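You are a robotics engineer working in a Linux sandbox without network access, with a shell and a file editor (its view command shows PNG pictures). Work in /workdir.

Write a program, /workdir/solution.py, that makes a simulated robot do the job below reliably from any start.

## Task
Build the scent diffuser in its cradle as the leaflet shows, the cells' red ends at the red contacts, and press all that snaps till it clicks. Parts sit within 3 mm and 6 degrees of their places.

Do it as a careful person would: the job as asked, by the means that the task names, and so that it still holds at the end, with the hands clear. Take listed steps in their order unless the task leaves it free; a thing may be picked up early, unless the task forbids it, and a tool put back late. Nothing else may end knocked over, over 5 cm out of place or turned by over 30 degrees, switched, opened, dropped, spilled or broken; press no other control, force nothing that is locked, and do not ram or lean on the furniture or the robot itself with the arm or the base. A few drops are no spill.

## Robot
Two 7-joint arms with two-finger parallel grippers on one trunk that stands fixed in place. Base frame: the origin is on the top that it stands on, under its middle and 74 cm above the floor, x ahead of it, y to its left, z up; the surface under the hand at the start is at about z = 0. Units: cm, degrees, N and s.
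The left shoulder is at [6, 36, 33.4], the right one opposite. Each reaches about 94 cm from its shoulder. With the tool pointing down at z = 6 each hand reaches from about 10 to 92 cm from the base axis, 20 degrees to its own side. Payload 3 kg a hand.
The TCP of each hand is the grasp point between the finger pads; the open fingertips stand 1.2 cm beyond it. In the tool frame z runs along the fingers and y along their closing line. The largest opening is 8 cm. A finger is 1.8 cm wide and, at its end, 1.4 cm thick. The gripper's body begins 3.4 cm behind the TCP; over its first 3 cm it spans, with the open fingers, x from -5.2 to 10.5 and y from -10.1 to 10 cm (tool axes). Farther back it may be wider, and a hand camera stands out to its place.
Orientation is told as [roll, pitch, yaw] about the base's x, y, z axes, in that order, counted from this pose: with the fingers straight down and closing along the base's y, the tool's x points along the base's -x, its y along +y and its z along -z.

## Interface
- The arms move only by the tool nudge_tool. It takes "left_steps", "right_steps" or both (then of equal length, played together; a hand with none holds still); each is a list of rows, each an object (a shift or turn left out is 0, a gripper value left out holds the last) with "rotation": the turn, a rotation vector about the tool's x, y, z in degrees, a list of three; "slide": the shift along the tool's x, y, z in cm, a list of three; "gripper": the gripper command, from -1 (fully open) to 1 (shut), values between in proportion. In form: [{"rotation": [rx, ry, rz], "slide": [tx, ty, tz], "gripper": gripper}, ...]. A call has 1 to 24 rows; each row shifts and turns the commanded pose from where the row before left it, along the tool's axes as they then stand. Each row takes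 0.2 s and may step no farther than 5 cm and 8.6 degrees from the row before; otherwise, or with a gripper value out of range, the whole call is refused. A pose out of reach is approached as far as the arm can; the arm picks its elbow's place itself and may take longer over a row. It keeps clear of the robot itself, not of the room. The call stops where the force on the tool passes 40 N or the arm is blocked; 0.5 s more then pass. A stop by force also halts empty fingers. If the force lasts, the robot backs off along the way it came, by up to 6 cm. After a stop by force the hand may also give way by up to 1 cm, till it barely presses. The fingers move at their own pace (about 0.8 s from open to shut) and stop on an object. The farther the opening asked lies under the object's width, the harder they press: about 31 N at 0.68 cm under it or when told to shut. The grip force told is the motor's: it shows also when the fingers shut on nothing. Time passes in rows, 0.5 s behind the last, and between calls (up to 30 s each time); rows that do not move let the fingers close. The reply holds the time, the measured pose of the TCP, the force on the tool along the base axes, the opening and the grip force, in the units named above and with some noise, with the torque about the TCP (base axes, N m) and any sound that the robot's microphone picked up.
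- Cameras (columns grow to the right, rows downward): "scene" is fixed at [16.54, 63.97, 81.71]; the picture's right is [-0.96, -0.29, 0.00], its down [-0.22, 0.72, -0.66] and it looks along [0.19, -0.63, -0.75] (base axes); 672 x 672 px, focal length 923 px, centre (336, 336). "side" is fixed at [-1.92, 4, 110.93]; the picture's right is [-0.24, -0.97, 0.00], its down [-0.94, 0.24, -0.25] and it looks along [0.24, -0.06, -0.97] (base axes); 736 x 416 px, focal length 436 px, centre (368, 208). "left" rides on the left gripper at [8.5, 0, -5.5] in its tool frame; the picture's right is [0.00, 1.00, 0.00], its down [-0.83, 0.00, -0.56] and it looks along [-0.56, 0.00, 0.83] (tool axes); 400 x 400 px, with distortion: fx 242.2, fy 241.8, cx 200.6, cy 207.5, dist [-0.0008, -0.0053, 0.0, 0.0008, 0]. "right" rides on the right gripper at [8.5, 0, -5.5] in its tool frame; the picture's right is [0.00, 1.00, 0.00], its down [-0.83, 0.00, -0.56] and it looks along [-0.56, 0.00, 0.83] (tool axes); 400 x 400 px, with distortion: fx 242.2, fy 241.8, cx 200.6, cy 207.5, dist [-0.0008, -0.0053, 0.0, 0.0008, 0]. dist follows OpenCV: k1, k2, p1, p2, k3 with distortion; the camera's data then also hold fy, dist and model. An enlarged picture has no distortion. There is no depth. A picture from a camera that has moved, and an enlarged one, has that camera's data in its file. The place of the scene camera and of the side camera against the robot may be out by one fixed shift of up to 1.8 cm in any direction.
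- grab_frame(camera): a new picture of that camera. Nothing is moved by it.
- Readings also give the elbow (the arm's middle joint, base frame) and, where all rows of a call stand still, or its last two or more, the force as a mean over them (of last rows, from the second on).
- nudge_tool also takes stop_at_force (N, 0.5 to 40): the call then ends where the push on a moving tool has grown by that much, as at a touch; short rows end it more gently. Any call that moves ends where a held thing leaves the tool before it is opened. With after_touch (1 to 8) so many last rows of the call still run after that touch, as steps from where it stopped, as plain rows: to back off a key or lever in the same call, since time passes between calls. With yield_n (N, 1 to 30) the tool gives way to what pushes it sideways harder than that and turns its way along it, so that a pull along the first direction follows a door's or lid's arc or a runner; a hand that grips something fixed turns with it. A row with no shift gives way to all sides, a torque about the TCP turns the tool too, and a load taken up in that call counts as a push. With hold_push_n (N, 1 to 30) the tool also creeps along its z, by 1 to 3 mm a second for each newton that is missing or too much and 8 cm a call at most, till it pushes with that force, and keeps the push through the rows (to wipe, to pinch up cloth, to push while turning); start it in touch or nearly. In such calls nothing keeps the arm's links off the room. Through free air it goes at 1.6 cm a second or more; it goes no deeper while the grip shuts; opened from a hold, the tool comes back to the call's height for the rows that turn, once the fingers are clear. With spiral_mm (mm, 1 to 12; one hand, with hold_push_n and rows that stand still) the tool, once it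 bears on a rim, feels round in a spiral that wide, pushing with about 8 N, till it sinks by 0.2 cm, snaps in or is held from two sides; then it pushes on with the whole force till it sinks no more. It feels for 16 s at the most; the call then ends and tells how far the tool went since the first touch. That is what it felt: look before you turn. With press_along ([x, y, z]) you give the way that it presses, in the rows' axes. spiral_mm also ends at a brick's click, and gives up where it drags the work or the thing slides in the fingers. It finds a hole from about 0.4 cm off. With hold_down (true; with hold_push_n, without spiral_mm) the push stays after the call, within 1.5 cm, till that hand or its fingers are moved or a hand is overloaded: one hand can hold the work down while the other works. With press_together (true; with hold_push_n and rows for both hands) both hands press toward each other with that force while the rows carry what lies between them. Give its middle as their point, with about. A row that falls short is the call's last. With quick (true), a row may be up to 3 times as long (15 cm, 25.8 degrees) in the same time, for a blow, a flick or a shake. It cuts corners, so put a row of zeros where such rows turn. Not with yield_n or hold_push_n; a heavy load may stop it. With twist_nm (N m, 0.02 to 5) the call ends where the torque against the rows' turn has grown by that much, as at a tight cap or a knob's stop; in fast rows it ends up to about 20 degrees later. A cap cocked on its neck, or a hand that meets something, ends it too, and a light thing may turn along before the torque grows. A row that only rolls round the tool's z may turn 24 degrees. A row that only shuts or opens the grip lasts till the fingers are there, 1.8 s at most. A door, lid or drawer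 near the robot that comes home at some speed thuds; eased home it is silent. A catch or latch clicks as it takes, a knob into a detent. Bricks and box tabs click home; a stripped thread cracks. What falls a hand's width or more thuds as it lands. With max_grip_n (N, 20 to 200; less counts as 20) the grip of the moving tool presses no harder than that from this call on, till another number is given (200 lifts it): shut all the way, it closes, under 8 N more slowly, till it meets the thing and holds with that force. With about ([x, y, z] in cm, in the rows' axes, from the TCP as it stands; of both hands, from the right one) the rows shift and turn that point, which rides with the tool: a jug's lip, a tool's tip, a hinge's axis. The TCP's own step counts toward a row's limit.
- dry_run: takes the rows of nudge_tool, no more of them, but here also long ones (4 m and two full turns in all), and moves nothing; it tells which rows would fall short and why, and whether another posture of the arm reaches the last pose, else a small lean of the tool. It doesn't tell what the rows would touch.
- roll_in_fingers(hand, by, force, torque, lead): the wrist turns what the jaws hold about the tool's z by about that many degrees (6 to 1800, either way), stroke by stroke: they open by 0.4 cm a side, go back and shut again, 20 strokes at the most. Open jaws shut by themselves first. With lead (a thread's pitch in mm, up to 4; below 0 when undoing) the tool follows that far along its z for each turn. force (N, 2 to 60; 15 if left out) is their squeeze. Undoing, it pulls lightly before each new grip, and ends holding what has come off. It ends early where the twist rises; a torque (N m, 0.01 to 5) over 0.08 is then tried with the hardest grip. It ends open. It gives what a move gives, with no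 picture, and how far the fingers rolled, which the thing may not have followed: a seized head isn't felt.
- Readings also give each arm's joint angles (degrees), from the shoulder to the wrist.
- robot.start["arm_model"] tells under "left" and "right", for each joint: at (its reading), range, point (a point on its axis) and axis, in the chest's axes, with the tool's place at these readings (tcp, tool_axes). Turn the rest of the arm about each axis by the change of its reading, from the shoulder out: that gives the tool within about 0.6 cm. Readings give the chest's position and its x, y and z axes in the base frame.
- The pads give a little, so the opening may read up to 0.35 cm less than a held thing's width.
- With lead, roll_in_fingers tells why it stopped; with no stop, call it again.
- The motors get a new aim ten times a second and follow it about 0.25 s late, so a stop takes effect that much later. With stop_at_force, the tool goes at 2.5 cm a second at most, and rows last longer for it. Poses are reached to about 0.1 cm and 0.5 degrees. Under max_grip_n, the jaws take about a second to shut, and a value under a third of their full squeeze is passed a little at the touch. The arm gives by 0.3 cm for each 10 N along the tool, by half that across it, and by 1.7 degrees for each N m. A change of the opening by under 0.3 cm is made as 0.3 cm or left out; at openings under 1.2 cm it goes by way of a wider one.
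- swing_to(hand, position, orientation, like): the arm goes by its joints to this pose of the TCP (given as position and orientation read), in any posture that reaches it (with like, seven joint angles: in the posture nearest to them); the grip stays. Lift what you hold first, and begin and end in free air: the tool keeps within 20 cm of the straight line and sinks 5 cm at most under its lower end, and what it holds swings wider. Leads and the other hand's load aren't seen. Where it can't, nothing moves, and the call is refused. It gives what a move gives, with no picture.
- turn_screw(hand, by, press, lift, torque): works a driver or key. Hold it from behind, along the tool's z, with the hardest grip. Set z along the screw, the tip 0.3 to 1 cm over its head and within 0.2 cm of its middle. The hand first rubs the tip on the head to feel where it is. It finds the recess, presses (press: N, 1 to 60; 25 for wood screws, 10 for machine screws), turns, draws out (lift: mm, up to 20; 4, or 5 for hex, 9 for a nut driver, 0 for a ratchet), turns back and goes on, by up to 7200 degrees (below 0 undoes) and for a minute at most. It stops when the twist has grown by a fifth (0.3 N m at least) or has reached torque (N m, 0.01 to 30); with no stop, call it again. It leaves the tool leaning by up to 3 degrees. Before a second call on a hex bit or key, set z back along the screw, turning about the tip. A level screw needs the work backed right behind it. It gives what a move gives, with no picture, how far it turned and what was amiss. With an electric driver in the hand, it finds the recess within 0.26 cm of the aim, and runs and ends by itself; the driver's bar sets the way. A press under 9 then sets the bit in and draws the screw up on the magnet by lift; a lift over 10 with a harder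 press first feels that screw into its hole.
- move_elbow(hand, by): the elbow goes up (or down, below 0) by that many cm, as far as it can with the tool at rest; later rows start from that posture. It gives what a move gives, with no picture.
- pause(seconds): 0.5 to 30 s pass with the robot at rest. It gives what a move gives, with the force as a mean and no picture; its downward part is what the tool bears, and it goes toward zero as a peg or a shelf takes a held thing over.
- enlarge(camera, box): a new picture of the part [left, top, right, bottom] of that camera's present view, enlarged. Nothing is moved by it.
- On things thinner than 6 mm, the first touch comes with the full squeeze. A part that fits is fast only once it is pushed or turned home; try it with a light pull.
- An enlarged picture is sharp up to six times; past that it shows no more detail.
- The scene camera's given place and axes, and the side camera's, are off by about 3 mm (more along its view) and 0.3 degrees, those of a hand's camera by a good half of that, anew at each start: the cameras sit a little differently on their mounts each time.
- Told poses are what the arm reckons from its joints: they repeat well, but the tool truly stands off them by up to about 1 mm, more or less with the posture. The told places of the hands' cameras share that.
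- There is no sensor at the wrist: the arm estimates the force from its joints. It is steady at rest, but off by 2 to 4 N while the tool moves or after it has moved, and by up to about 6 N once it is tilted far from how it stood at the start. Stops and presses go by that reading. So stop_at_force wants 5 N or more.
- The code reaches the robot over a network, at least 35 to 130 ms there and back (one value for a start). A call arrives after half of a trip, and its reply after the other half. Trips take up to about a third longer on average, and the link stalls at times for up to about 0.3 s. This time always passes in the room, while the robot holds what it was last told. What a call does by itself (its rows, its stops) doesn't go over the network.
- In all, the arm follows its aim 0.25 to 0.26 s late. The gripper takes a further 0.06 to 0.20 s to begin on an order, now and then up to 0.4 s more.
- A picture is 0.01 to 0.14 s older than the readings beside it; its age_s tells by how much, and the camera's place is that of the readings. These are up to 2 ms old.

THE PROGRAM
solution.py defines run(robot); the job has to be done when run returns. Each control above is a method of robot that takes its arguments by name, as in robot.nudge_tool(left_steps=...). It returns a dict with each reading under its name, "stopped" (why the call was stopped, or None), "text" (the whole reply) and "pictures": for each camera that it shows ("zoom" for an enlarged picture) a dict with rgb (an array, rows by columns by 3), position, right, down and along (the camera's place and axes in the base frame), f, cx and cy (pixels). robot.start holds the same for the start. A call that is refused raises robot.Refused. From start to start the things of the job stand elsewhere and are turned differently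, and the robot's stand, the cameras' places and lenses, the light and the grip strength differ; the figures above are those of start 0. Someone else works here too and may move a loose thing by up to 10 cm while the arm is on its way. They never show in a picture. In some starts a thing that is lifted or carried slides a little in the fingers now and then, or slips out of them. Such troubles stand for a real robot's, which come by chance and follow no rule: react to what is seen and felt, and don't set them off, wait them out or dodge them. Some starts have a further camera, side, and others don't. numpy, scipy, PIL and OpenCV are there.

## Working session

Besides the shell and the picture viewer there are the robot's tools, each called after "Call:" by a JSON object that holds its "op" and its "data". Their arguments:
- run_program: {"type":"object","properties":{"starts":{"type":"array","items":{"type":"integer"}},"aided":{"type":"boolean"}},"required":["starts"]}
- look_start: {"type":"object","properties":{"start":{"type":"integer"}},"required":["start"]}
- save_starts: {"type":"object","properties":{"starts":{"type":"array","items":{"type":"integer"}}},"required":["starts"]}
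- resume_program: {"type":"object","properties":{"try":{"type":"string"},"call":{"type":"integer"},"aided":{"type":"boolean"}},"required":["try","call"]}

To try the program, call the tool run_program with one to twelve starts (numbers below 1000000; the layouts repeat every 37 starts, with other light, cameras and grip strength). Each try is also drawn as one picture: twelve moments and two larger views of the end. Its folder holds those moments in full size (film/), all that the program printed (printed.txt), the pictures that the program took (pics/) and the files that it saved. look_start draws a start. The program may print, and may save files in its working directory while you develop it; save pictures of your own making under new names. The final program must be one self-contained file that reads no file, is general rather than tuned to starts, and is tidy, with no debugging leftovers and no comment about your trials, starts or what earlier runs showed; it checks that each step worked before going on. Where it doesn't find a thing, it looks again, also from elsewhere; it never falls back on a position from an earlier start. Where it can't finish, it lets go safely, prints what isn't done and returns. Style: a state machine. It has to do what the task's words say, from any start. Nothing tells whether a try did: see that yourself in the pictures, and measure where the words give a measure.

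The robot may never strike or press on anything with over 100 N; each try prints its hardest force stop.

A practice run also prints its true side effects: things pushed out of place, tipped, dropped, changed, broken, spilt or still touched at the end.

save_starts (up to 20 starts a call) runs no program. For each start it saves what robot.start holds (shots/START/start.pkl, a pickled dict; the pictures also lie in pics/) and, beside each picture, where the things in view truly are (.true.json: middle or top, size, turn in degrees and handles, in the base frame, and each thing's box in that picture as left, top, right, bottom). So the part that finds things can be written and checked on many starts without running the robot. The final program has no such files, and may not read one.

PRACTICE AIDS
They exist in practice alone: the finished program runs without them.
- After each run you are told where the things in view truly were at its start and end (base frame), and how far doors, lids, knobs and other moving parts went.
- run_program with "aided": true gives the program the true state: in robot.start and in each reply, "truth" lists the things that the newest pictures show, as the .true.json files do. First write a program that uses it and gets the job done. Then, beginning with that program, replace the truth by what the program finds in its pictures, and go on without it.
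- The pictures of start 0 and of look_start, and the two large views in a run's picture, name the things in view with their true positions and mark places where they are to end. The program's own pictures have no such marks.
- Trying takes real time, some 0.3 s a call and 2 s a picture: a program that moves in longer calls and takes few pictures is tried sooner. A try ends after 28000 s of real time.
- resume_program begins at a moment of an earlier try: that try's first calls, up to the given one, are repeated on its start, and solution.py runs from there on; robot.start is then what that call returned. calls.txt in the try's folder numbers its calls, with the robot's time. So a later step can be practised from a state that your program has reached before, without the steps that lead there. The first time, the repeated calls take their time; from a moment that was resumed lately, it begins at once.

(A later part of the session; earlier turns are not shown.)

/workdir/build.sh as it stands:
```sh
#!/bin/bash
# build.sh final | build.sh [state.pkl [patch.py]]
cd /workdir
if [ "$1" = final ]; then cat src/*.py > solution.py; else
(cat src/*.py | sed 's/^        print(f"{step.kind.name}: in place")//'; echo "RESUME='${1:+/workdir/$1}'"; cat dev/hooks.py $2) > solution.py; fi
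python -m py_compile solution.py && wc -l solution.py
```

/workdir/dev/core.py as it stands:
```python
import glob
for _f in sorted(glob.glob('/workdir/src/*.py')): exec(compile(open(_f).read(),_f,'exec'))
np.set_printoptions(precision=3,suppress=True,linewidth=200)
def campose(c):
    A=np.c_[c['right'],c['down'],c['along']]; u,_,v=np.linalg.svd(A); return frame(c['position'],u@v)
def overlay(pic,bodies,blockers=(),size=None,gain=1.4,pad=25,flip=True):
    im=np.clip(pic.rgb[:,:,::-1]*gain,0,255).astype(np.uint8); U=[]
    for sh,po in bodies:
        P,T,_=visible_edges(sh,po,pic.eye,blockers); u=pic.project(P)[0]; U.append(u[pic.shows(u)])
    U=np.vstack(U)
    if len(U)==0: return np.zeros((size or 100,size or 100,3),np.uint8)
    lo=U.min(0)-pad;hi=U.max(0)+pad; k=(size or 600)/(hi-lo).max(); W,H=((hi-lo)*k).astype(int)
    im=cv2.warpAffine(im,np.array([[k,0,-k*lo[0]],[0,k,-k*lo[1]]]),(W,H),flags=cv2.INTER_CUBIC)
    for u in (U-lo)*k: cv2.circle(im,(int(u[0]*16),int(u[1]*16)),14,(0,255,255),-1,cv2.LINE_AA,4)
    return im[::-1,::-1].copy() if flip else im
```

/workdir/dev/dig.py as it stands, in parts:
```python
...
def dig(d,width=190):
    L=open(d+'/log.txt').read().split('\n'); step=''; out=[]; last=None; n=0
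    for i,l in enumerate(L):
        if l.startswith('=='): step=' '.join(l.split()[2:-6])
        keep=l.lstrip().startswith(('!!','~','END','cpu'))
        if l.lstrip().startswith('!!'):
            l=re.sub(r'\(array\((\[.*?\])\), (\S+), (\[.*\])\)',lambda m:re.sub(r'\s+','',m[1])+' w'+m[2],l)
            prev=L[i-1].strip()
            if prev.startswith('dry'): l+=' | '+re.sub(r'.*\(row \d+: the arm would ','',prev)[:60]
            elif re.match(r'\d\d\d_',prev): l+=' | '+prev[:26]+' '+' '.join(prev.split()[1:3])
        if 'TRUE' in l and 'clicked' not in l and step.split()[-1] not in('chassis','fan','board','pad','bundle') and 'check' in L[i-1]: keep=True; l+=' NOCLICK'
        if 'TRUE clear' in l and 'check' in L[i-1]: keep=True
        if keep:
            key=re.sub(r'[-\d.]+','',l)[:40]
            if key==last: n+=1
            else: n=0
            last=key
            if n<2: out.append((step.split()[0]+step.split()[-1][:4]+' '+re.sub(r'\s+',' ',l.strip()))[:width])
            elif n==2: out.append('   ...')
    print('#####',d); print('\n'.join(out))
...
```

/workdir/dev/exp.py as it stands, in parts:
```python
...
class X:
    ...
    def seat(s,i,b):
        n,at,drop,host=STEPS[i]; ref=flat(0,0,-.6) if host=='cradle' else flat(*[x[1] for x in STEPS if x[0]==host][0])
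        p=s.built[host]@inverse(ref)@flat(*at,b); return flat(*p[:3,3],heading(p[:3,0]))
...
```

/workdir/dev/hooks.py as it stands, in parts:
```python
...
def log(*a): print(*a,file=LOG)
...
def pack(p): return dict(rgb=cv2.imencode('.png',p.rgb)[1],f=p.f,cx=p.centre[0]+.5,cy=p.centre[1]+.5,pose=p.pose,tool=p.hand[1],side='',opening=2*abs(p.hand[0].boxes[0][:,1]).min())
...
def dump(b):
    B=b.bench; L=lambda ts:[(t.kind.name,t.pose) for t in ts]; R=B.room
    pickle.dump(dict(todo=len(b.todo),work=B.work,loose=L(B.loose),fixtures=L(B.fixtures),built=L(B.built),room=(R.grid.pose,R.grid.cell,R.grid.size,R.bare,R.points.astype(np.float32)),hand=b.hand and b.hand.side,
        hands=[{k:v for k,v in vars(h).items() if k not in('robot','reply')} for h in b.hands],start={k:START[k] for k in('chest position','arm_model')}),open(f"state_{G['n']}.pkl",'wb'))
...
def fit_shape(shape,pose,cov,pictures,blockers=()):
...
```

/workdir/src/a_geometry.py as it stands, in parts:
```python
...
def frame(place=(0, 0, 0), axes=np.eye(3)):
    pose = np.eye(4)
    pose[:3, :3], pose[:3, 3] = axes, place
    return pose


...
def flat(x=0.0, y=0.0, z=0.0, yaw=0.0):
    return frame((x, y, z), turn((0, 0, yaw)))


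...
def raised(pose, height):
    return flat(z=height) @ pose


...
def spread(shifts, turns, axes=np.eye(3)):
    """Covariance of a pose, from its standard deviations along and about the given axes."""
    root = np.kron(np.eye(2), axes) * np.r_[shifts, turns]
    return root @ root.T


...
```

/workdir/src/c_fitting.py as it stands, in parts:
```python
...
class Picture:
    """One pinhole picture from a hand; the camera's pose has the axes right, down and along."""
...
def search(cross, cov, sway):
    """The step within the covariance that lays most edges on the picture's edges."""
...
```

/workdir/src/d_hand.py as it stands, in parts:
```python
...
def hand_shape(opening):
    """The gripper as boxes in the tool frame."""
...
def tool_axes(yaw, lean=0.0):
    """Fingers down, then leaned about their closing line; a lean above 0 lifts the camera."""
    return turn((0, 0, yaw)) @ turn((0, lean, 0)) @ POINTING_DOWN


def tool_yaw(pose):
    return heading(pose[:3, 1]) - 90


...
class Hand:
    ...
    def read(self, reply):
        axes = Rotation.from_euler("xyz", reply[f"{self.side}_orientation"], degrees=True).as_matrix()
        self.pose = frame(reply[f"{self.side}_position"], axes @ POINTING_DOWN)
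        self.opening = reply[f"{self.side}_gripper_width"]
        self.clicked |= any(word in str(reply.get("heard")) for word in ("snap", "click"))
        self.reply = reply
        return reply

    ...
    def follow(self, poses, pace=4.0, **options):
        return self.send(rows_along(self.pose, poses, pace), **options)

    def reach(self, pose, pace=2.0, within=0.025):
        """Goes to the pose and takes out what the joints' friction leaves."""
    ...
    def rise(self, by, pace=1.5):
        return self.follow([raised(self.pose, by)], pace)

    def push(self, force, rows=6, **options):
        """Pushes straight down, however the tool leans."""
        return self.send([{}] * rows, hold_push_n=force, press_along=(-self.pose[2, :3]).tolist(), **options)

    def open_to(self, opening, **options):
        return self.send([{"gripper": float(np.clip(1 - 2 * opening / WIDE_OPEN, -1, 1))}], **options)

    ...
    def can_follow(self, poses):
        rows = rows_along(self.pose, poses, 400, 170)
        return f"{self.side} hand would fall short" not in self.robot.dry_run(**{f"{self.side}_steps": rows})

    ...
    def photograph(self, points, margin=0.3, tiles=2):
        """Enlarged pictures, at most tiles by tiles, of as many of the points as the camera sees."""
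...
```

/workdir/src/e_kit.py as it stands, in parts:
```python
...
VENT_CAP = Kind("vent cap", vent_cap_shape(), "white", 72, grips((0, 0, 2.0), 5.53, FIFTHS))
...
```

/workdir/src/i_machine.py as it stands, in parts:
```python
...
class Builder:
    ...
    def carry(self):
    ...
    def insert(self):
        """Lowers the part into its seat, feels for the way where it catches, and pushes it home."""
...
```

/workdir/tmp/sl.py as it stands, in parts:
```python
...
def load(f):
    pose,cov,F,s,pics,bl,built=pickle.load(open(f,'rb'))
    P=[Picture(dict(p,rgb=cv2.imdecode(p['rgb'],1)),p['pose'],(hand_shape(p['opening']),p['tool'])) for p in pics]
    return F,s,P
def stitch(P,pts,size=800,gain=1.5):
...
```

View /workdir/tmp/m.png

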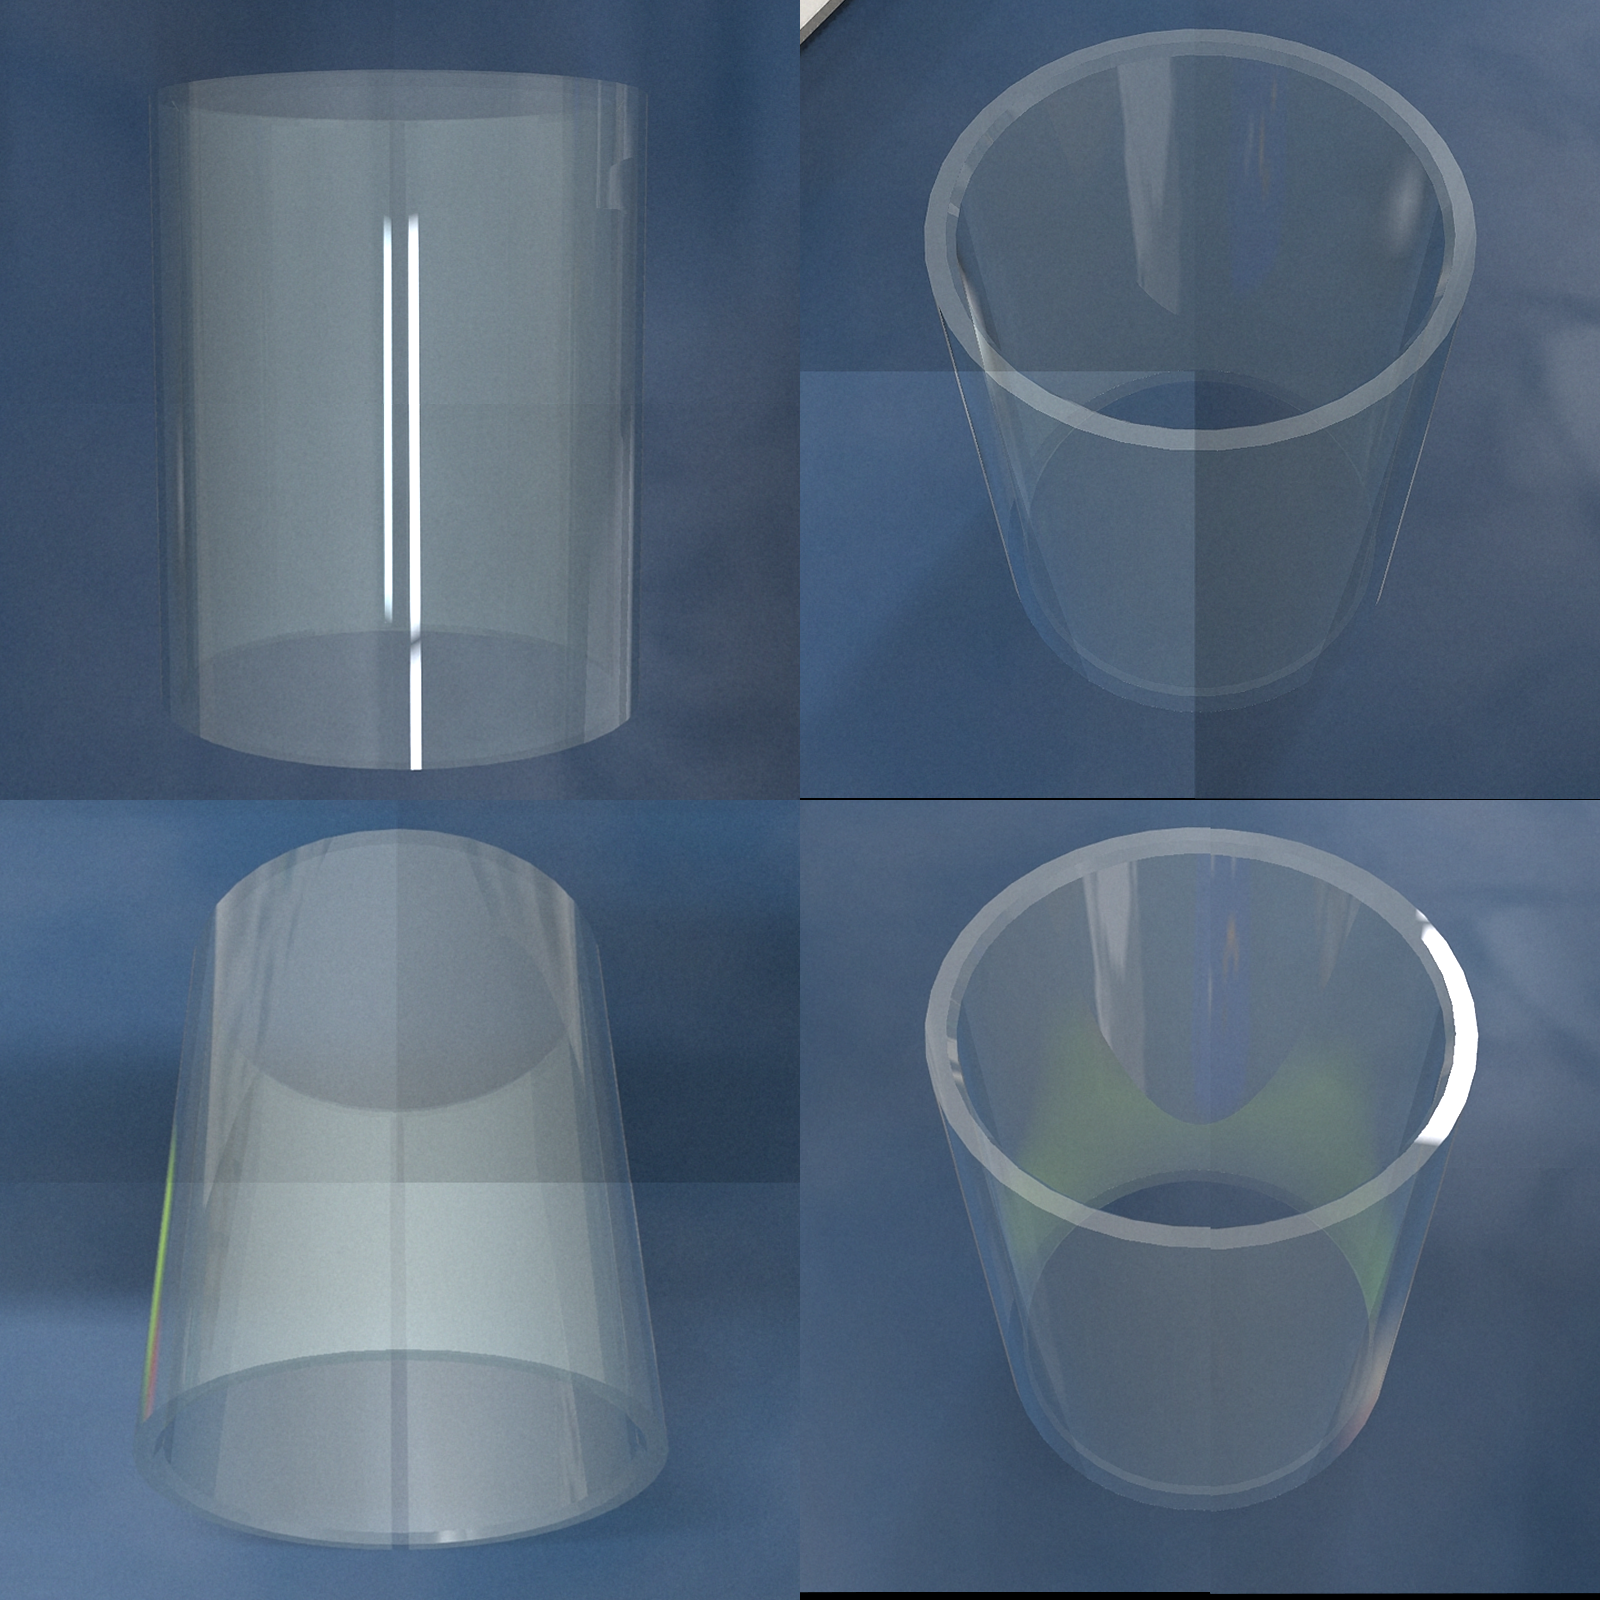

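```bash
cd /workdir && cat > tmp/sl2.py <<'E'
import sys; sys.path.insert(0,'/workdir/dev')
import pickle,glob,numpy as np,re
np.set_printoptions(precision=2,suppress=True)
A=pickle.load(open('tmp/allt.pkl','rb'))
for d in sorted(glob.glob('runs/02[5-9]_*'))+sorted(glob.glob('runs/0[3-9]?_*')):
    s=int(d.split('start')[1]); 
    f0=glob.glob(d+'/found0.pkl')
    if not f0: continue
    P=[p for n,p in pickle.load(open(f0[0],'rb')) if 'sleeve' in n]
    if not P: continue
    ax0=P[0][:3,2]; ax=ax0.copy(); up=None; loc=None
    for f in sorted(glob.glob(d+'/f*sleeve*.pkl')):
        pose,cov,F,su,pics,bl,built=pickle.load(open(f,'rb')); T=pics[0]['tool'][:3,:3]
        if 'grasp' in f and loc is None: loc=T.T@ax
        if 'set_down' in f and loc is not None: ax=T@loc; last=loc
        if 'approach' in f: loc=None
        if abs(ax[2])>.8: up=np.sign(ax[2]); break
    t=re.findall(r'TRUE clear sleeve .* t(\d+)',open(d+'/log.txt').read()); t=[int(x) for x in t if abs(int(x)-90)>30]
    tr=[x for x in A[s%37] if 'sleeve' in x['name']][0]
    top='' if up is None else ('upper end heading %.0f'%np.degrees(np.arctan2(*(ax0*up)[1::-1])))+(' TRUE TOP %.0f'%np.degrees(np.arctan2(*(ax0*up*(1 if t[0]<90 else -1))[1::-1])) if t else '')
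    print(d,s%37,tr['centre'],tr['yaw'],'axis %.0f'%(np.degrees(np.arctan2(ax0[1],ax0[0]))%180),top)
for f in sorted(glob.glob('tmp/found_*.pkl')):
    s=int(f[10:-4]); X=pickle.load(open(f,'rb')); P=[x[1] for x in X if 'sleeve' in x[0]]; tr=[x for x in A[s%37] if 'sleeve' in x['name']][0]
    print(s%37,tr['centre'],tr['yaw'],'axis %.0f'%(np.degrees(np.arctan2(P[0][1,2],P[0][0,2]))%180))
E
python tmp/sl2.py
```

```text
runs/025_start49 12 [43.9, -7.8, 2.8] 161.0 axis 92 
runs/025_start52 15 [44.2, -11.2, 2.8] 20.0 axis 1 upper end heading -179
runs/026_start39 2 [42.6, -13.3, 2.8] 109.0 axis 179 
runs/026_start41 4 [39.8, -12.8, 2.8] -92.0 axis 88 upper end heading -92 TRUE TOP 88
runs/026_start42 5 [42.7, -58.0, 2.8] -90.0 axis 174 
runs/026_start43 6 [44.7, -27.6, 2.8] -61.0 axis 29 upper end heading 29 TRUE TOP 29
runs/026_start44 7 [37.2, -16.9, 2.8] -20.0 axis 73 
runs/026_start46 9 [49.5, -31.0, 2.8] 164.0 axis 79 upper end heading -101 TRUE TOP 79
runs/026_start49 12 [43.9, -7.8, 2.8] 161.0 axis 92 
runs/026_start52 15 [44.2, -11.2, 2.8] 20.0 axis 1 upper end heading 1 TRUE TOP 1
3 [21.8, -83.7, 2.8] 55.0 axis 149
8 [49.1, -6.3, 2.8] -39.0 axis 50
10 [50.0, -21.4, 2.8] -89.0 axis 12
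12 [43.9, -7.8, 2.8] 161.0 axis 92
15 [44.2, -11.2, 2.8] 20.0 axis 1
20 [50.2, -76.2, 2.8] -169.0 axis 99
21 [47.9, 5.3, 2.8] -108.0 axis 164
23 [29.2, -43.9, 2.8] 169.0 axis 91
28 [49.5, -26.6, 2.8] -155.0 axis 116
29 [55.4, -19.4, 2.8] -137.0 axis 133
```

```bash
cd /workdir && cat > dev/snaps.py <<'E'
import sys,re,glob
for a in sys.argv[1:]:
  for d in sorted(glob.glob(f'/workdir/runs/{a}*')):
    out=[]; prev=''
    for l in open(d+'/log.txt'):
        if l.startswith('=='): step=l.split()[-7][:4]; prev=''
        m=re.search(r'# \d+ (push (\d+))?.*F\[ *(\S+) +(\S+) +(\S+) *\] w(\S+)',l)
        if m:
            if "'snap'" in l or "'heard': 'sn" in l: out.append(f"{step}:{prev}<{float(m[5]):.0f}{'p' if float(m[6])<.1 else ''}")
            prev=f"{float(m[5]):.0f}"
    print(d[-8:],' '.join(out))
E
python dev/snaps.py 025_start52 026; grep -A12 "== step 16" runs/026_start52/log.txt | grep -v "_cap_" | cut -c1-150; tail -n 12 runs/026_start52/log.txt | cut -c1-150;  tail -n 14 runs/026_start41/log.txt | cut -c1-150; ls runs/026_start52/state* runs/026_start41/state* | tr '\n' ' ' | sed 's#runs/026_##g'
```

```text
_start52 reta:14<20 reta:13<16 cell:8<1 cell:4<18p cove:12<20 hatc:8<0 cap:8<15 cap:0<7 knob:8<15 cup:15<21 slee:7<15
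_start39 reta:16<20 reta:7<16 cell:8<1 cell:<4p cove:13<20
_start41 reta:16<21 reta:15<20 cell:1<4 cell:10<16p cove:8<14 hatc:15<21 cap:8<16 cap:1<8 knob:15<18 cup:16<22 slee:14<20
_start42 reta:7<15 reta:14<20 cell:8<-1 cell:<7p
_start43 reta:14<22 reta:18<25p cell:-0<5 cell:10<19p cove:14<21 hatc:15<20 cap:8<15 cap:10<15 knob:18<24p cup:14<21
_start44 reta:8<15 reta:19<25p cell:10<-0 cell:<5p
_start46 reta:15<20 reta:16<21 cell:8<-1 cell:<7p cove:15<20 hatc:8<15 cap:<8 cap:<7 knob:8<16 cup:6<13 slee:7<15
_start49 reta:9<16 reta:8<14 cell:0<4 cell:<9p cove:14<22 hatc:<0 cap:8<15 cap:8<14 knob:15<20
_start52 reta:13<22 reta:7<14 cell:6<0 cell:10<17p cove:14<20 hatc:8<16 cap:1<9 cap:<7 knob:6<16 cup:14<20 slee:8<15 cap:14<21
== step 16 vent cap call 1174 t 1089 real 1189
  plan left cost 0.2 at [20.3  -0.34  2.  ] yaw -22 lean 0 final True call 1174
  carry cost 0.1 seat [29.4, 12.9, 34.0, 131.0, -11.6, 38.7, -36.8]
    197_cap_align_genexpr s0.80 n386 p4 d[ 0.04  0.03 -0.03 -0.08 -0.3  -0.07]
    198_cap_align_work s0.45 n1342 p4 d[ 0.01 -0.06  0.06 -0.02 -0.16  0.2 ]
    199_cap_align_genexpr s0.80 n384 p4 d[ 0.    0.   -0.    0.11  0.18 -0.07]
    200_cap_align_genexpr s0.80 n384 p4 d[ 0.    0.   -0.    0.11  0.19 -0.08]
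    201_cap_align_work s0.43 n1105 p4 d[-0.    0.    0.07 -0.03 -0.09 -0.03]
     # 1232 push 8   F[-1.   2.2  9. ] w5.41 off[-0.01 -0.04  0.01]
     # 1233 push 15   F[-1.4  4.3 14.2] w5.41 off[-0.   -0.05 -0.01]
     # 1234 push 21  {'heard': 'snap'} F[-3.   7.1 21.4] w5.41 off[ 0.01 -0.04 -0.1 ]
    202_cap_check_check s0.76 n426 p4 d[-0.04  0.06 -0.03  0.12 -0.25  0.04]
    TRUE vent cap  clicked
END todo 0 call 1246 t 1156 real 1276
cpu 108.846858727 MB 269
    195_cap_align_work s0.43 n1468 p4 d[ 0.01  0.    0.03 -0.04 -0.05 -0.01]
     # 1131  row 8 (right hand): touch  F[-0.9  0.3  2. ] w5.42 off[ 0.01 -0.02 -0.04]
     # 1132 push 8   F[-2.1 -0.7  7.5] w5.42 off[ 0.03 -0.01 -0.04]
     # 1133 push 15   F[-2.4 -3.3 15.3] w5.42 off[ 0.02  0.01 -0.05]
     # 1134 push 21   F[-2.8 -4.2 18.4] w5.42 off[ 0.06  0.04 -0.05]
     # 1143  row 7 (right hand): touch  F[-0.6 -0.2  2.9] w0.0 z3.19
     # 1144 push 10   F[-0.8 -1.9 11.5] w0.0 z3.18
     # 1145 push 18   F[-1.9 -3.7 17.3] w0.0 z3.17
     # 1146 push 24   F[-4.  -6.8 26. ] w0.0 z3.17
     # 1147 push 30   F[-5.  -7.6 28.9] w0.0 z3.17
    196_cap_check_check s0.82 n440 p4 d[ 0.06  0.05 -0.01 -0.02 -0.09 -0.27]
    TRUE vent cap  
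END todo 0 call 1157 t 1032 real 1218
cpu 99.414000321 MB 267
start41/state_1060.pkl start41/state_1073.pkl start41/state_1080.pkl start41/state_111.pkl start41/state_1154.pkl start41/state_173.pkl start41/state_220.pkl start41/state_268.pkl start41/state_325.pkl start41/state_382.pkl start41/state_453.pkl start41/state_51.pkl start41/state_517.pkl start41/state_582.pkl start41/state_634.pkl start41/state_679.pkl start41/state_731.pkl start41/state_792.pkl start41/state_861.pkl start41/state_870.pkl start41/state_937.pkl start41/state_985.pkl start52/state_1025.pkl start52/state_1062.pkl start52/state_107.pkl start52/state_1099.pkl start52/state_1174.pkl start52/state_1241.pkl start52/state_167.pkl start52/state_215.pkl start52/state_270.pkl start52/state_329.pkl start52/state_385.pkl start52/state_421.pkl start52/state_485.pkl start52/state_51.pkl start52/state_550.pkl start52/state_614.pkl start52/state_662.pkl start52/state_710.pkl start52/state_759.pkl start52/state_824.pkl start52/state_835.pkl start52/state_878.pkl start52/state_950.pkl 
```

```bash
cd /workdir && grep -E "plan |carry cost|== step 1[56]|TRUE" runs/026_start41/log.txt | tail -n 12 | cut -c1-120; cat > dev/p_t2.py <<'E'
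def patch(b):
    S,V=b.todo[-2:]
    S.snaps=V.snaps=False; S.let_go=.3; V.let_go=.45
    def views(tag):
        h=b.hand; top=b.seat[:3,3]*[1,1,0]+[0,0,13.0]; y0=tool_yaw(h.pose); out=[]
        for dy,lean,up,back in[(0,0,7,0),(0,-30,6.5,0),(0,-55,7,-2),(50,-55,7,-2),(-50,-55,7,-2),(0,0,7,0)]:
            P=frame(top+[0,0,up],tool_axes(y0+dy,lean))@flat(x=back)
            if not h.can_follow([P]): log('skip',dy,lean); continue
            h.reach(P); pts=carry(b.seat*1,VENT_CAP.shape.skin); pts[:,2]+=12.43-b.seat[2,3]
            out.append([pack(p) for p in h.photograph(np.vstack([pts,pts-[0,0,1]]),.3)])
        pickle.dump((b.bench.work,b.seat,out),open(f'views_{tag}.pkl','wb'))
    def finish():
        h=b.hand; views('vent'); seat=b.seat; G['state']='press'
        h.open_to(0); T=frame(seat[:3,3]+[0,0,2+1.2+.3],tool_axes(tool_yaw(h.pose))); h.reach(raised(T,1)); h.follow([T],.3,stop_at_force=6)
        for f in (3,4,5,6,7,8,10,12,14,16,18,20,22,25,28): h.push(f)
        h.rise(5); h.open_to(8); views('pressed')
    b.finish=finish
E
./build.sh runs/026_start52/state_1099.pkl dev/p_t2.py
```

```text
  plan right cost 2.1 at [ 39.72 -14.99   2.76] yaw -92 lean 54 final False call 937
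  carry cost 6.4 stage [45.5 -8.5  0. ] [-35.9, 31.4, 49.8, 149.9, 92.7, 29.8, 8.3]
    TRUE clear sleeve [ 2.61 16.02  2.8 ] y10 t180 
  plan left cost 0.0 at [45.5 -8.5  6. ] yaw -65 lean 0 final True call 985
  carry cost 0.0 seat [24.1, 9.5, 39.8, 130.0, -8.8, 42.9, -34.8]
    TRUE clear sleeve [5.42 0.04 9.1 ] y-29 t180 clicked
== step 16 vent cap call 1060 t 934 real 1062
  plan right cost 0.1 at [ 48.47 -47.33   2.  ] yaw 14 lean 0 final True call 1060
  plan right cost 0.1 at [ 48.55 -47.31   1.94] yaw 76 lean 0 final True call 1073
  plan right cost 0.1 at [ 48.59 -47.33   1.95] yaw 13 lean 0 final True call 1080
  carry cost 0.4 seat [19.4, -21.1, 31.2, 165.9, 19.1, 34.0, -93.4]
    TRUE vent cap  
1868 solution.py
```

Call:
{"op": "resume_program", "data": {"try": "runs/026_start52", "call": 1099, "aided": true}}

```text
start 52: the program ran to its end; ended at 1227 s after 248 calls; force stops 0; side effects: none; picture: runs/027_start52/film.png
truly, at the start (base frame, cm): diffuser chassis middle [29.1, 18.3, 1.6], turned -91.0 degrees; small fan middle [21.1, 6.8, 0.5], turned 90.0 degrees; circuit board middle [55.8, 24.7, 1.4], turned -26.0 degrees; filter pad middle [47.8, -41.6, 0.5], turned 165.0 degrees; scented tube bundle middle [48.5, -28.2, 3.4], turned 119.0 degrees; fan retainer middle [47.0, 32.2, 0.5], turned 113.0 degrees; fan retainer middle [26.7, 34.2, 0.5], turned -128.0 degrees; battery cell middle [40.7, 14.7, 0.7], turned -110.0 degrees; battery cell middle [44.9, -5.2, 0.7], turned 162.0 degrees; diffuser cover middle [34.6, -26.5, 1.7], turned -155.0 degrees; battery hatch middle [51.5, 16.6, 0.8], turned -35.0 degrees; speed knob middle [50.1, 1.5, 0.8], turned 127.0 degrees; green key cap middle [22.5, -25.7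, 0.6], turned -58.0 degrees; red key cap middle [43.9, 4.1, 0.6], turned 76.0 degrees; turret cup middle [19.7, -42.4, 1.7], turned 28.0 degrees; clear sleeve middle [44.2, -11.2, 2.8], turned 21.0 degrees
truly, at the end (base frame, cm): diffuser chassis middle [29.6, -6.0, 2.2], turned -90.0 degrees; small fan middle [29.6, -11.5, 2.6], turned 90.0 degrees; circuit board middle [29.6, -6.0, 4.0], turned -90.0 degrees; filter pad middle [29.6, -11.5, 4.9], turned -121.0 degrees; scented tube bundle middle [29.5, -11.4, 8.9], turned -89.0 degrees; battery cell middle [30.7, -0.4, 2.9], turned -90.0 degrees; battery cell middle [28.4, -0.4, 2.9], turned -91.0 degrees; diffuser cover middle [29.6, -6.0, 3.2], turned -90.0 degrees; battery hatch middle [29.5, -0.4, 4.8], turned -90.0 degrees; speed knob middle [30.4, -6.0, 5.3], turned -53.0 degrees; green key cap middle [28.3, -4.9, 5.1], turned 18.0 degrees; red key cap middle [28.3, -7.1, 5.1], turned 75.0 degrees; turret cup middle [29.6, -11.5, 6.1], turned 126.0 degrees; clear sleeve middle [29.6, -11.5, 9.7], turned -112.0 degrees; vent cap middle [29.6, -11.5, 13.5], turned -162.0 degrees; leaflet middle [66.9, -7.3, 13.3], turned -88.0 degrees
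```

```bash
cd /workdir && grep -E "#|check|TRUE|skip|!!|work" runs/027_start52/log.txt | cut -c1-130
```

```text
    006_sleeve_align_work s0.47 n1936 p6 d[-0.01 -0.02  0.01 -0.04  0.07 -0.12]
    009_sleeve_align_work s0.49 n1940 p6 d[ 0.02 -0.01  0.01 -0.05 -0.21 -0.02]
    010_sleeve_check_check s0.65 n423 p4 d[ 0.04  0.01  0.19 -0.03 -0.19 -0.  ]
    TRUE clear sleeve [ 5.45 -0.08  9.2 ] y-21 t0 
    019_cap_align_work s0.42 n1337 p4 d[-0.02 -0.    0.09  0.1  -0.07  0.19]
    022_cap_align_work s0.41 n1126 p4 d[-0.03  0.01  0.03 -0.02 -0.02 -0.02]
    023_cap_check_check s0.76 n433 p4 d[ 0.05  0.05  0.25  0.04 -0.22  0.09]
    TRUE vent cap  
     # 185 push 3   F[0.7 0.  3.6] w0.0 z3.45
     # 186 push 4   F[ 0.1 -0.1  3.7] w0.0 z3.45
     # 187 push 5   F[ 0.2 -0.4  4.7] w0.0 z3.44
     # 188 push 6   F[-1.   0.8  5.1] w0.0 z3.41
     # 189 push 7   F[-0.4  0.   7. ] w0.0 z3.41
     # 190 push 8   F[-0.8 -0.2  7.7] w0.0 z3.41
     # 191 push 10   F[-2.8 -0.7 11.6] w0.0 z3.40
     # 192 push 12  {'heard': 'snap, snap'} F[-2.4  2.  10.4] w0.0 z3.20
     # 193 push 14   F[-2.2  2.4 13.2] w0.0 z3.20
     # 194 push 16   F[-2.   3.  15.5] w0.0 z3.19
     # 195 push 18   F[-2.3  3.5 17.9] w0.0 z3.19
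     # 196 push 20   F[-2.6  4.5 20.5] w0.0 z3.19
     # 197 push 22   F[-3.3  5.5 22.9] w0.0 z3.19
     # 198 push 25   F[-3.7  6.4 25.6] w0.0 z3.19
     # 199 push 28   F[-4.2  7.5 28.1] w0.0 z3.18
```

```bash
cd /workdir && cat > tmp/sl3.py <<'E'
from sl import *
def views(f):
    work,seat,V=pickle.load(open(f,'rb'))
    return work,seat,[[Picture(dict(p,rgb=cv2.imdecode(p['rgb'],1)),p['pose'],(hand_shape(p['opening']),p['tool'])) for p in v] for v in V]
if __name__=='__main__':
  rows=[]
  for tag in('vent','pressed'):
    work,seat,V=views(f'/workdir/runs/027_start52/views_{tag}.pkl')
    rows.append(np.hstack([stitch(v,carry(seat,VENT_CAP.shape.skin),600,1.2)[100:] for v in V[:3]]))
  cv2.imwrite('/workdir/tmp/m.png',np.vstack(rows))
E
cd tmp && python sl3.py
```

```text
(no output)
```

View /workdir/tmp/m.png

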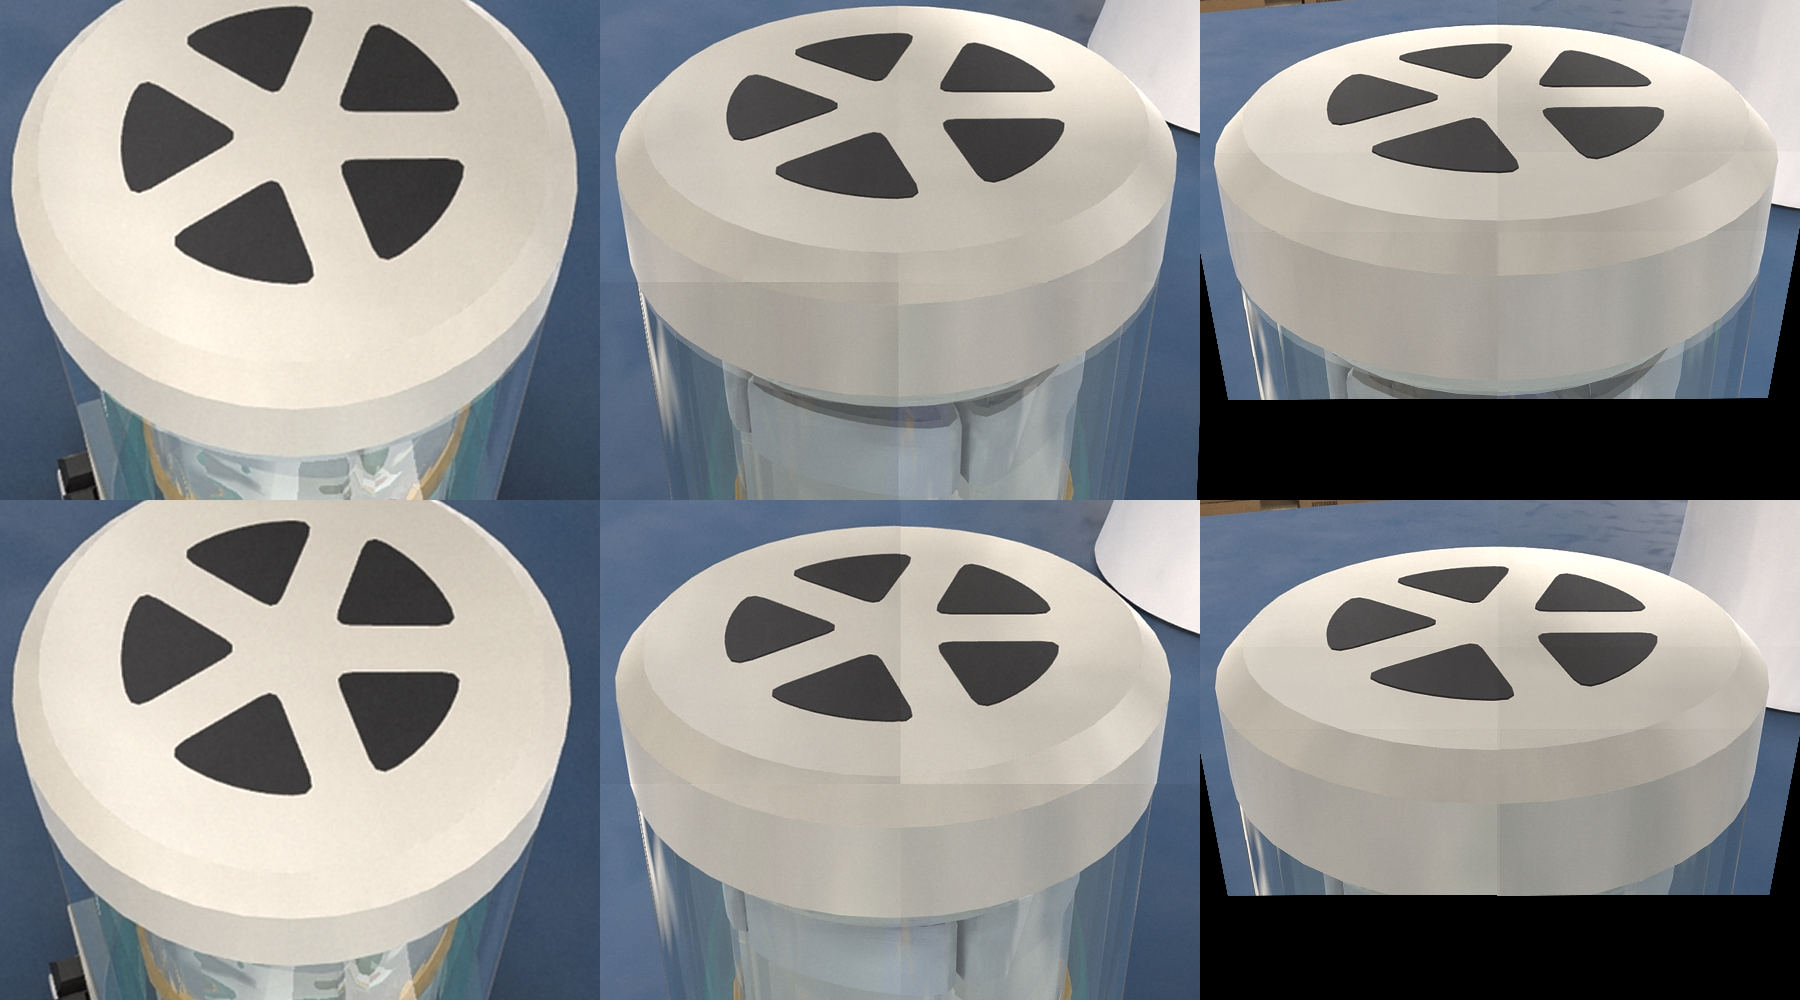

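```bash
cd /workdir/tmp && cat > sl4.py <<'E'
from sl3 import *
for tag in('vent','pressed'):
    work,seat,V=views(f'/workdir/runs/027_start52/views_{tag}.pkl'); cov=spread((.08,.08,.2),(1.5,1.5,1.5))
    print(tag,[round(fit_shape(VENT_CAP.shape,seat,cov,v).pose[2,3],3) for v in V],'all',fit_shape(VENT_CAP.shape,seat,cov,sum(V,[])).pose[2,3])
for d in ['025_start52','026_start41','026_start46','026_start52','027_start52']:
    z=[]
    for f in [glob.glob(f'/workdir/runs/{d}/f*sleeve_check*.pkl')[-1],sorted(glob.glob(f'/workdir/runs/{d}/f*cap_check*.pkl'))[-1]]:
        F,s,P=load(f); z.append(F[2,3]); print('  ',P[0].hand[1][:3,3],round(tool_yaw(P[0].hand[1])),end='')
    print(d,np.array(z),round(z[1]-z[0]-6.23,3))
E
python sl4.py
```

```text
vent [np.float64(12.748), np.float64(12.69), np.float64(12.726), np.float64(12.749), np.float64(12.7), np.float64(12.744)] all 12.736479469886381
pressed [np.float64(12.511), np.float64(12.447), np.float64(12.457), np.float64(12.509), np.float64(12.49), np.float64(12.493)] all 12.497940515957382
   [ 29.52 -11.71  15.61] -105   [ 29.65 -11.63  18.47] -108025_start52 [ 6.273 12.466] -0.037
   [ 29.47 -11.59  15.23] -104   [ 29.45 -11.43  18.56] -235026_start41 [ 6.218 12.454] 0.006
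   [ 29.42 -11.26  15.7 ] 75   [ 29.44 -11.45  18.29] -108026_start46 [ 6.25  12.518] 0.038
   [ 29.48 -11.63  15.59] -105   [ 29.46 -11.62  17.62] -108026_start52 [ 6.272 12.475] -0.027
   [ 29.57 -11.54  16.37] -106   [ 29.51 -11.43  18.94] -108027_start52 [ 6.406 12.713] 0.077
```

```bash
cd /workdir && f(){ grep -vE "^    [0-9]{3}_|^     (#|~)" runs/026_start$1/log.txt | sed -n "/== step $2 /,/== step $(($2+1)) /p" | sed 's/the arm would //; s/ cm and / /; s/degrees//; s/array//; s/  */ /g' | cut -c1-150 | uniq -w 18 | head -n $3; echo; }; f 42 3 4; f 42 4 22; f 42 7 14; f 39 8 14; f 52 13 8
```

```text
== step 3 fan retainer call 230 t 246 real 302
 plan left cost 0.2 at [ 37.3 -25.3 1.56] yaw -75 lean 12 final True call 230
 carry cost 2.3 seat [50.6, 64.3, 34.8, 69.6, -42.9, 45.8, 18.5]
 TRUE fan retainer [ 3.78 -1.57 3. ] y130 t0 clicked

== step 4 circuit board call 285 t 305 real 346
 plan left cost 0.2 at [ 40.45 -10.61 1.55] yaw -184 lean 0 final True call 285
 dry 9 row 2 (row 2: meet the other arm; short by 2.4 0.0 ; another posture of the arm reaches the 
 dry 10 row 2 (row 2: meet the other arm; short by 4.9 0.0 ; another posture of the arm reaches the 
 dry 11 row 2 (row 2: meet the other arm; short by 4.9 0.0 ; another posture of the arm reaches the 
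 dry 10 row 2, 3 (row 2: meet the other arm; short by 9.9 0.0 ; another posture of the arm reaches t
 !! approach: no way to the place call 292 t 306 (([ 27.91, -40. , 7.57]), 7.96, [45.9, 68.1, 44.3, 68.4, -53.6, 50.2, 21.5])
 plan left cost 0.2 at [ 40.45 -10.61 1.55] yaw -4 lean 0 final True call 292
 dry 6 row 2 (row 2: meet the other arm; short by 2.4 0.0 ; another posture of the arm reaches the 
 dry 7 row 2 (row 2: meet the other arm; short by 4.9 0.0 ; another posture of the arm reaches the 
 dry 8 row 2 (row 2: meet the other arm; short by 4.9 0.0 ; another posture of the arm reaches the 
 dry 7 row 2, 3 (row 2: meet the other arm; short by 9.9 0.0 ; another posture of the arm reaches t
 !! approach: no way to the place call 299 t 308 (([ 27.91, -40. , 7.57]), 7.96, [45.9, 68.1, 44.3, 68.4, -53.6, 50.2, 21.5])
 plan left cost 0.4 at [ 40.45 -10.61 1.79] yaw -184 lean 20 final True call 299
 dry 9 row 2 (row 2: meet the other arm; short by 2.4 0.0 ; another posture of the arm reaches the 
 dry 10 row 2 (row 2: meet the other arm; short by 4.9 0.0 ; another posture of the arm reaches the 
 dry 11 row 2 (row 2: meet the other arm; short by 4.9 0.0 ; another posture of the arm reaches the 
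 dry 10 row 2, 3 (row 2: meet the other arm; short by 9.9 0.0 ; another posture of the arm reaches t
 !! approach: no way to the place call 306 t 311 (([ 27.91, -40. , 7.57]), 7.96, [45.9, 68.1, 44.3, 68.4, -53.6, 50.2, 21.5])
 plan right cost 0.4 at [ 40.45 -10.61 1.79] yaw -4 lean 20 final True call 306
 dry 13 row 2, 3 (row 2: meet the other arm; short by 2.4 0.0 ; another posture of the arm reaches t
 dry 13 row 2, 3, 4 (row 2: meet the other arm; short by 2.4 0.0 ; another posture of the arm reache

== step 7 cover call 533 t 528 real 553
 plan right cost 0.2 at [ 27.93 -67.29 2.4 ] yaw 14 lean 0 final False call 533
 carry cost 7.2 stage [31.5 -3. 0. ] [-46.1, 14.5, -6.3, 157.7, 11.3, 7.8, -77.9]
 TRUE cover [-33. 1.97 1.1 ] y-50 t0 clicked
 plan left cost 0.0 at [31.5 -3. 2.4] yaw -140 lean 0 final True call 578
 dry 6 row 5 (row 5: meet the other arm; short by 1.9 0.0 ; another posture of the arm reaches the 
 dry 8 row 7 (row 7: meet the other arm; short by 1.9 0.0 ; another posture of the arm reaches the 
 dry 7 row 6 (row 6: meet the other arm; short by 1.9 0.0 ; another posture of the arm reaches the 
 dry 9 row 8 (row 8: meet the other arm; short by 1.9 0.0 ; another posture of the arm reaches the 
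 dry 7 row 6 (row 6: meet the other arm; short by 1.8 0.0 ; another posture of the arm reaches the 
 dry 10 row 9 (row 9: meet the other arm; short by 1.9 0.0 ; another posture of the arm reaches the 
 dry 7 row 5, 6, 7 (row 5: meet the other arm; short by 6.2 9.0 ; another posture of the arm reache
 dry 9 row 7, 8, 9 (row 7: meet the other arm; short by 5.9 0.0 ; another posture of the arm reache
 dry 8 row 6, 7, 8 (row 6: meet the other arm; short by 11.2 0.0 ; another posture of the arm reach

== step 8 battery hatch call 636 t 547 real 615
 plan right cost 1.5 at [ 3.67 15.42 2.03] yaw -85 lean 0 final True call 636
 dry 10 row 8, 9, 10 (row 8: meet the other arm; short by 2.6 19.0 
 dry 11 row 10, 11 (row 10: meet the other arm; short by 30.0 0.0 
 !! approach: no way to the place call 640 t 548 (([24.54, 4.04, 7.49]), 7.99, [65.4, 18.7, 1.9, 135.1, -12.4, 45.1, -12.5])
 plan right cost 6.6 at [ 3.67 15.42 2.31] yaw 5 lean 45 final False call 640
 dry 8 row 7, 8 (row 7: meet the robot's body; short by 4.9 0.0 
 dry 11 row 10, 11 (row 10: meet the robot's body; short by 4.9 0.0 
 dry 12 row 11, 12 (row 11: meet the robot's body; short by 4.9 0.0 
 dry 11 row 10, 11 (row 10: meet the robot's body; short by 4.9 0.0 
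 dry 12 row 11, 12 (row 11: meet the robot's body; short by 4.9 0.0 
 !! approach: no way to the place call 647 t 550 (([24.53, 4.04, 7.49]), 7.99, [65.4, 18.7, 1.9, 135.1, -12.4, 45.1, -12.5])
 !! plan: no way to take the part call 647 t 550 (([24.53, 4.04, 7.49]), 7.99, [65.4, 18.7, 1.9, 135.1, -12.4, 45.1, -12.5])
 found 9/9 in 6s hatch(4,15)0.63 cap(20,-16)0.52 cap(52,-26)0.51 cap(31,3)0.49 bundle(31,-25)0.48 sleeve(39,-13)0.47 knob(11,-15)0.38 cup(21,-34)0.31 

== step 13 turret cup call 824 t 754 real 807
 plan left cost 3.2 at [ 19.83 -42.38 1.99] yaw 26 lean 30 final True call 824
 dry 14 row 12, 13, 14 (row 12: meet the other arm; short by 15.6 0.0 ; another posture of the arm r
 !! approach: no way to the place call 835 t 766 (([22.05, 70.46, 43.97]), 7.99, [-51.0, -33.3, -11.1, 134.3, -6.2, 78.7, 5.9])
 plan right cost 1.6 at [ 19.83 -42.38 1.98] yaw -28 lean 45 final False call 835
 carry cost 7.1 stage [ 28. -29.5 0. ] [-66.0, 13.5, 34.7, 167.2, -12.9, 47.7, 9.8]
 TRUE turret cup [23.47 -1.43 1.1 ] y162 t0 
 plan left cost 0.2 at [ 28. -29.5 1.7] yaw -162 lean 0 final True call 878
```

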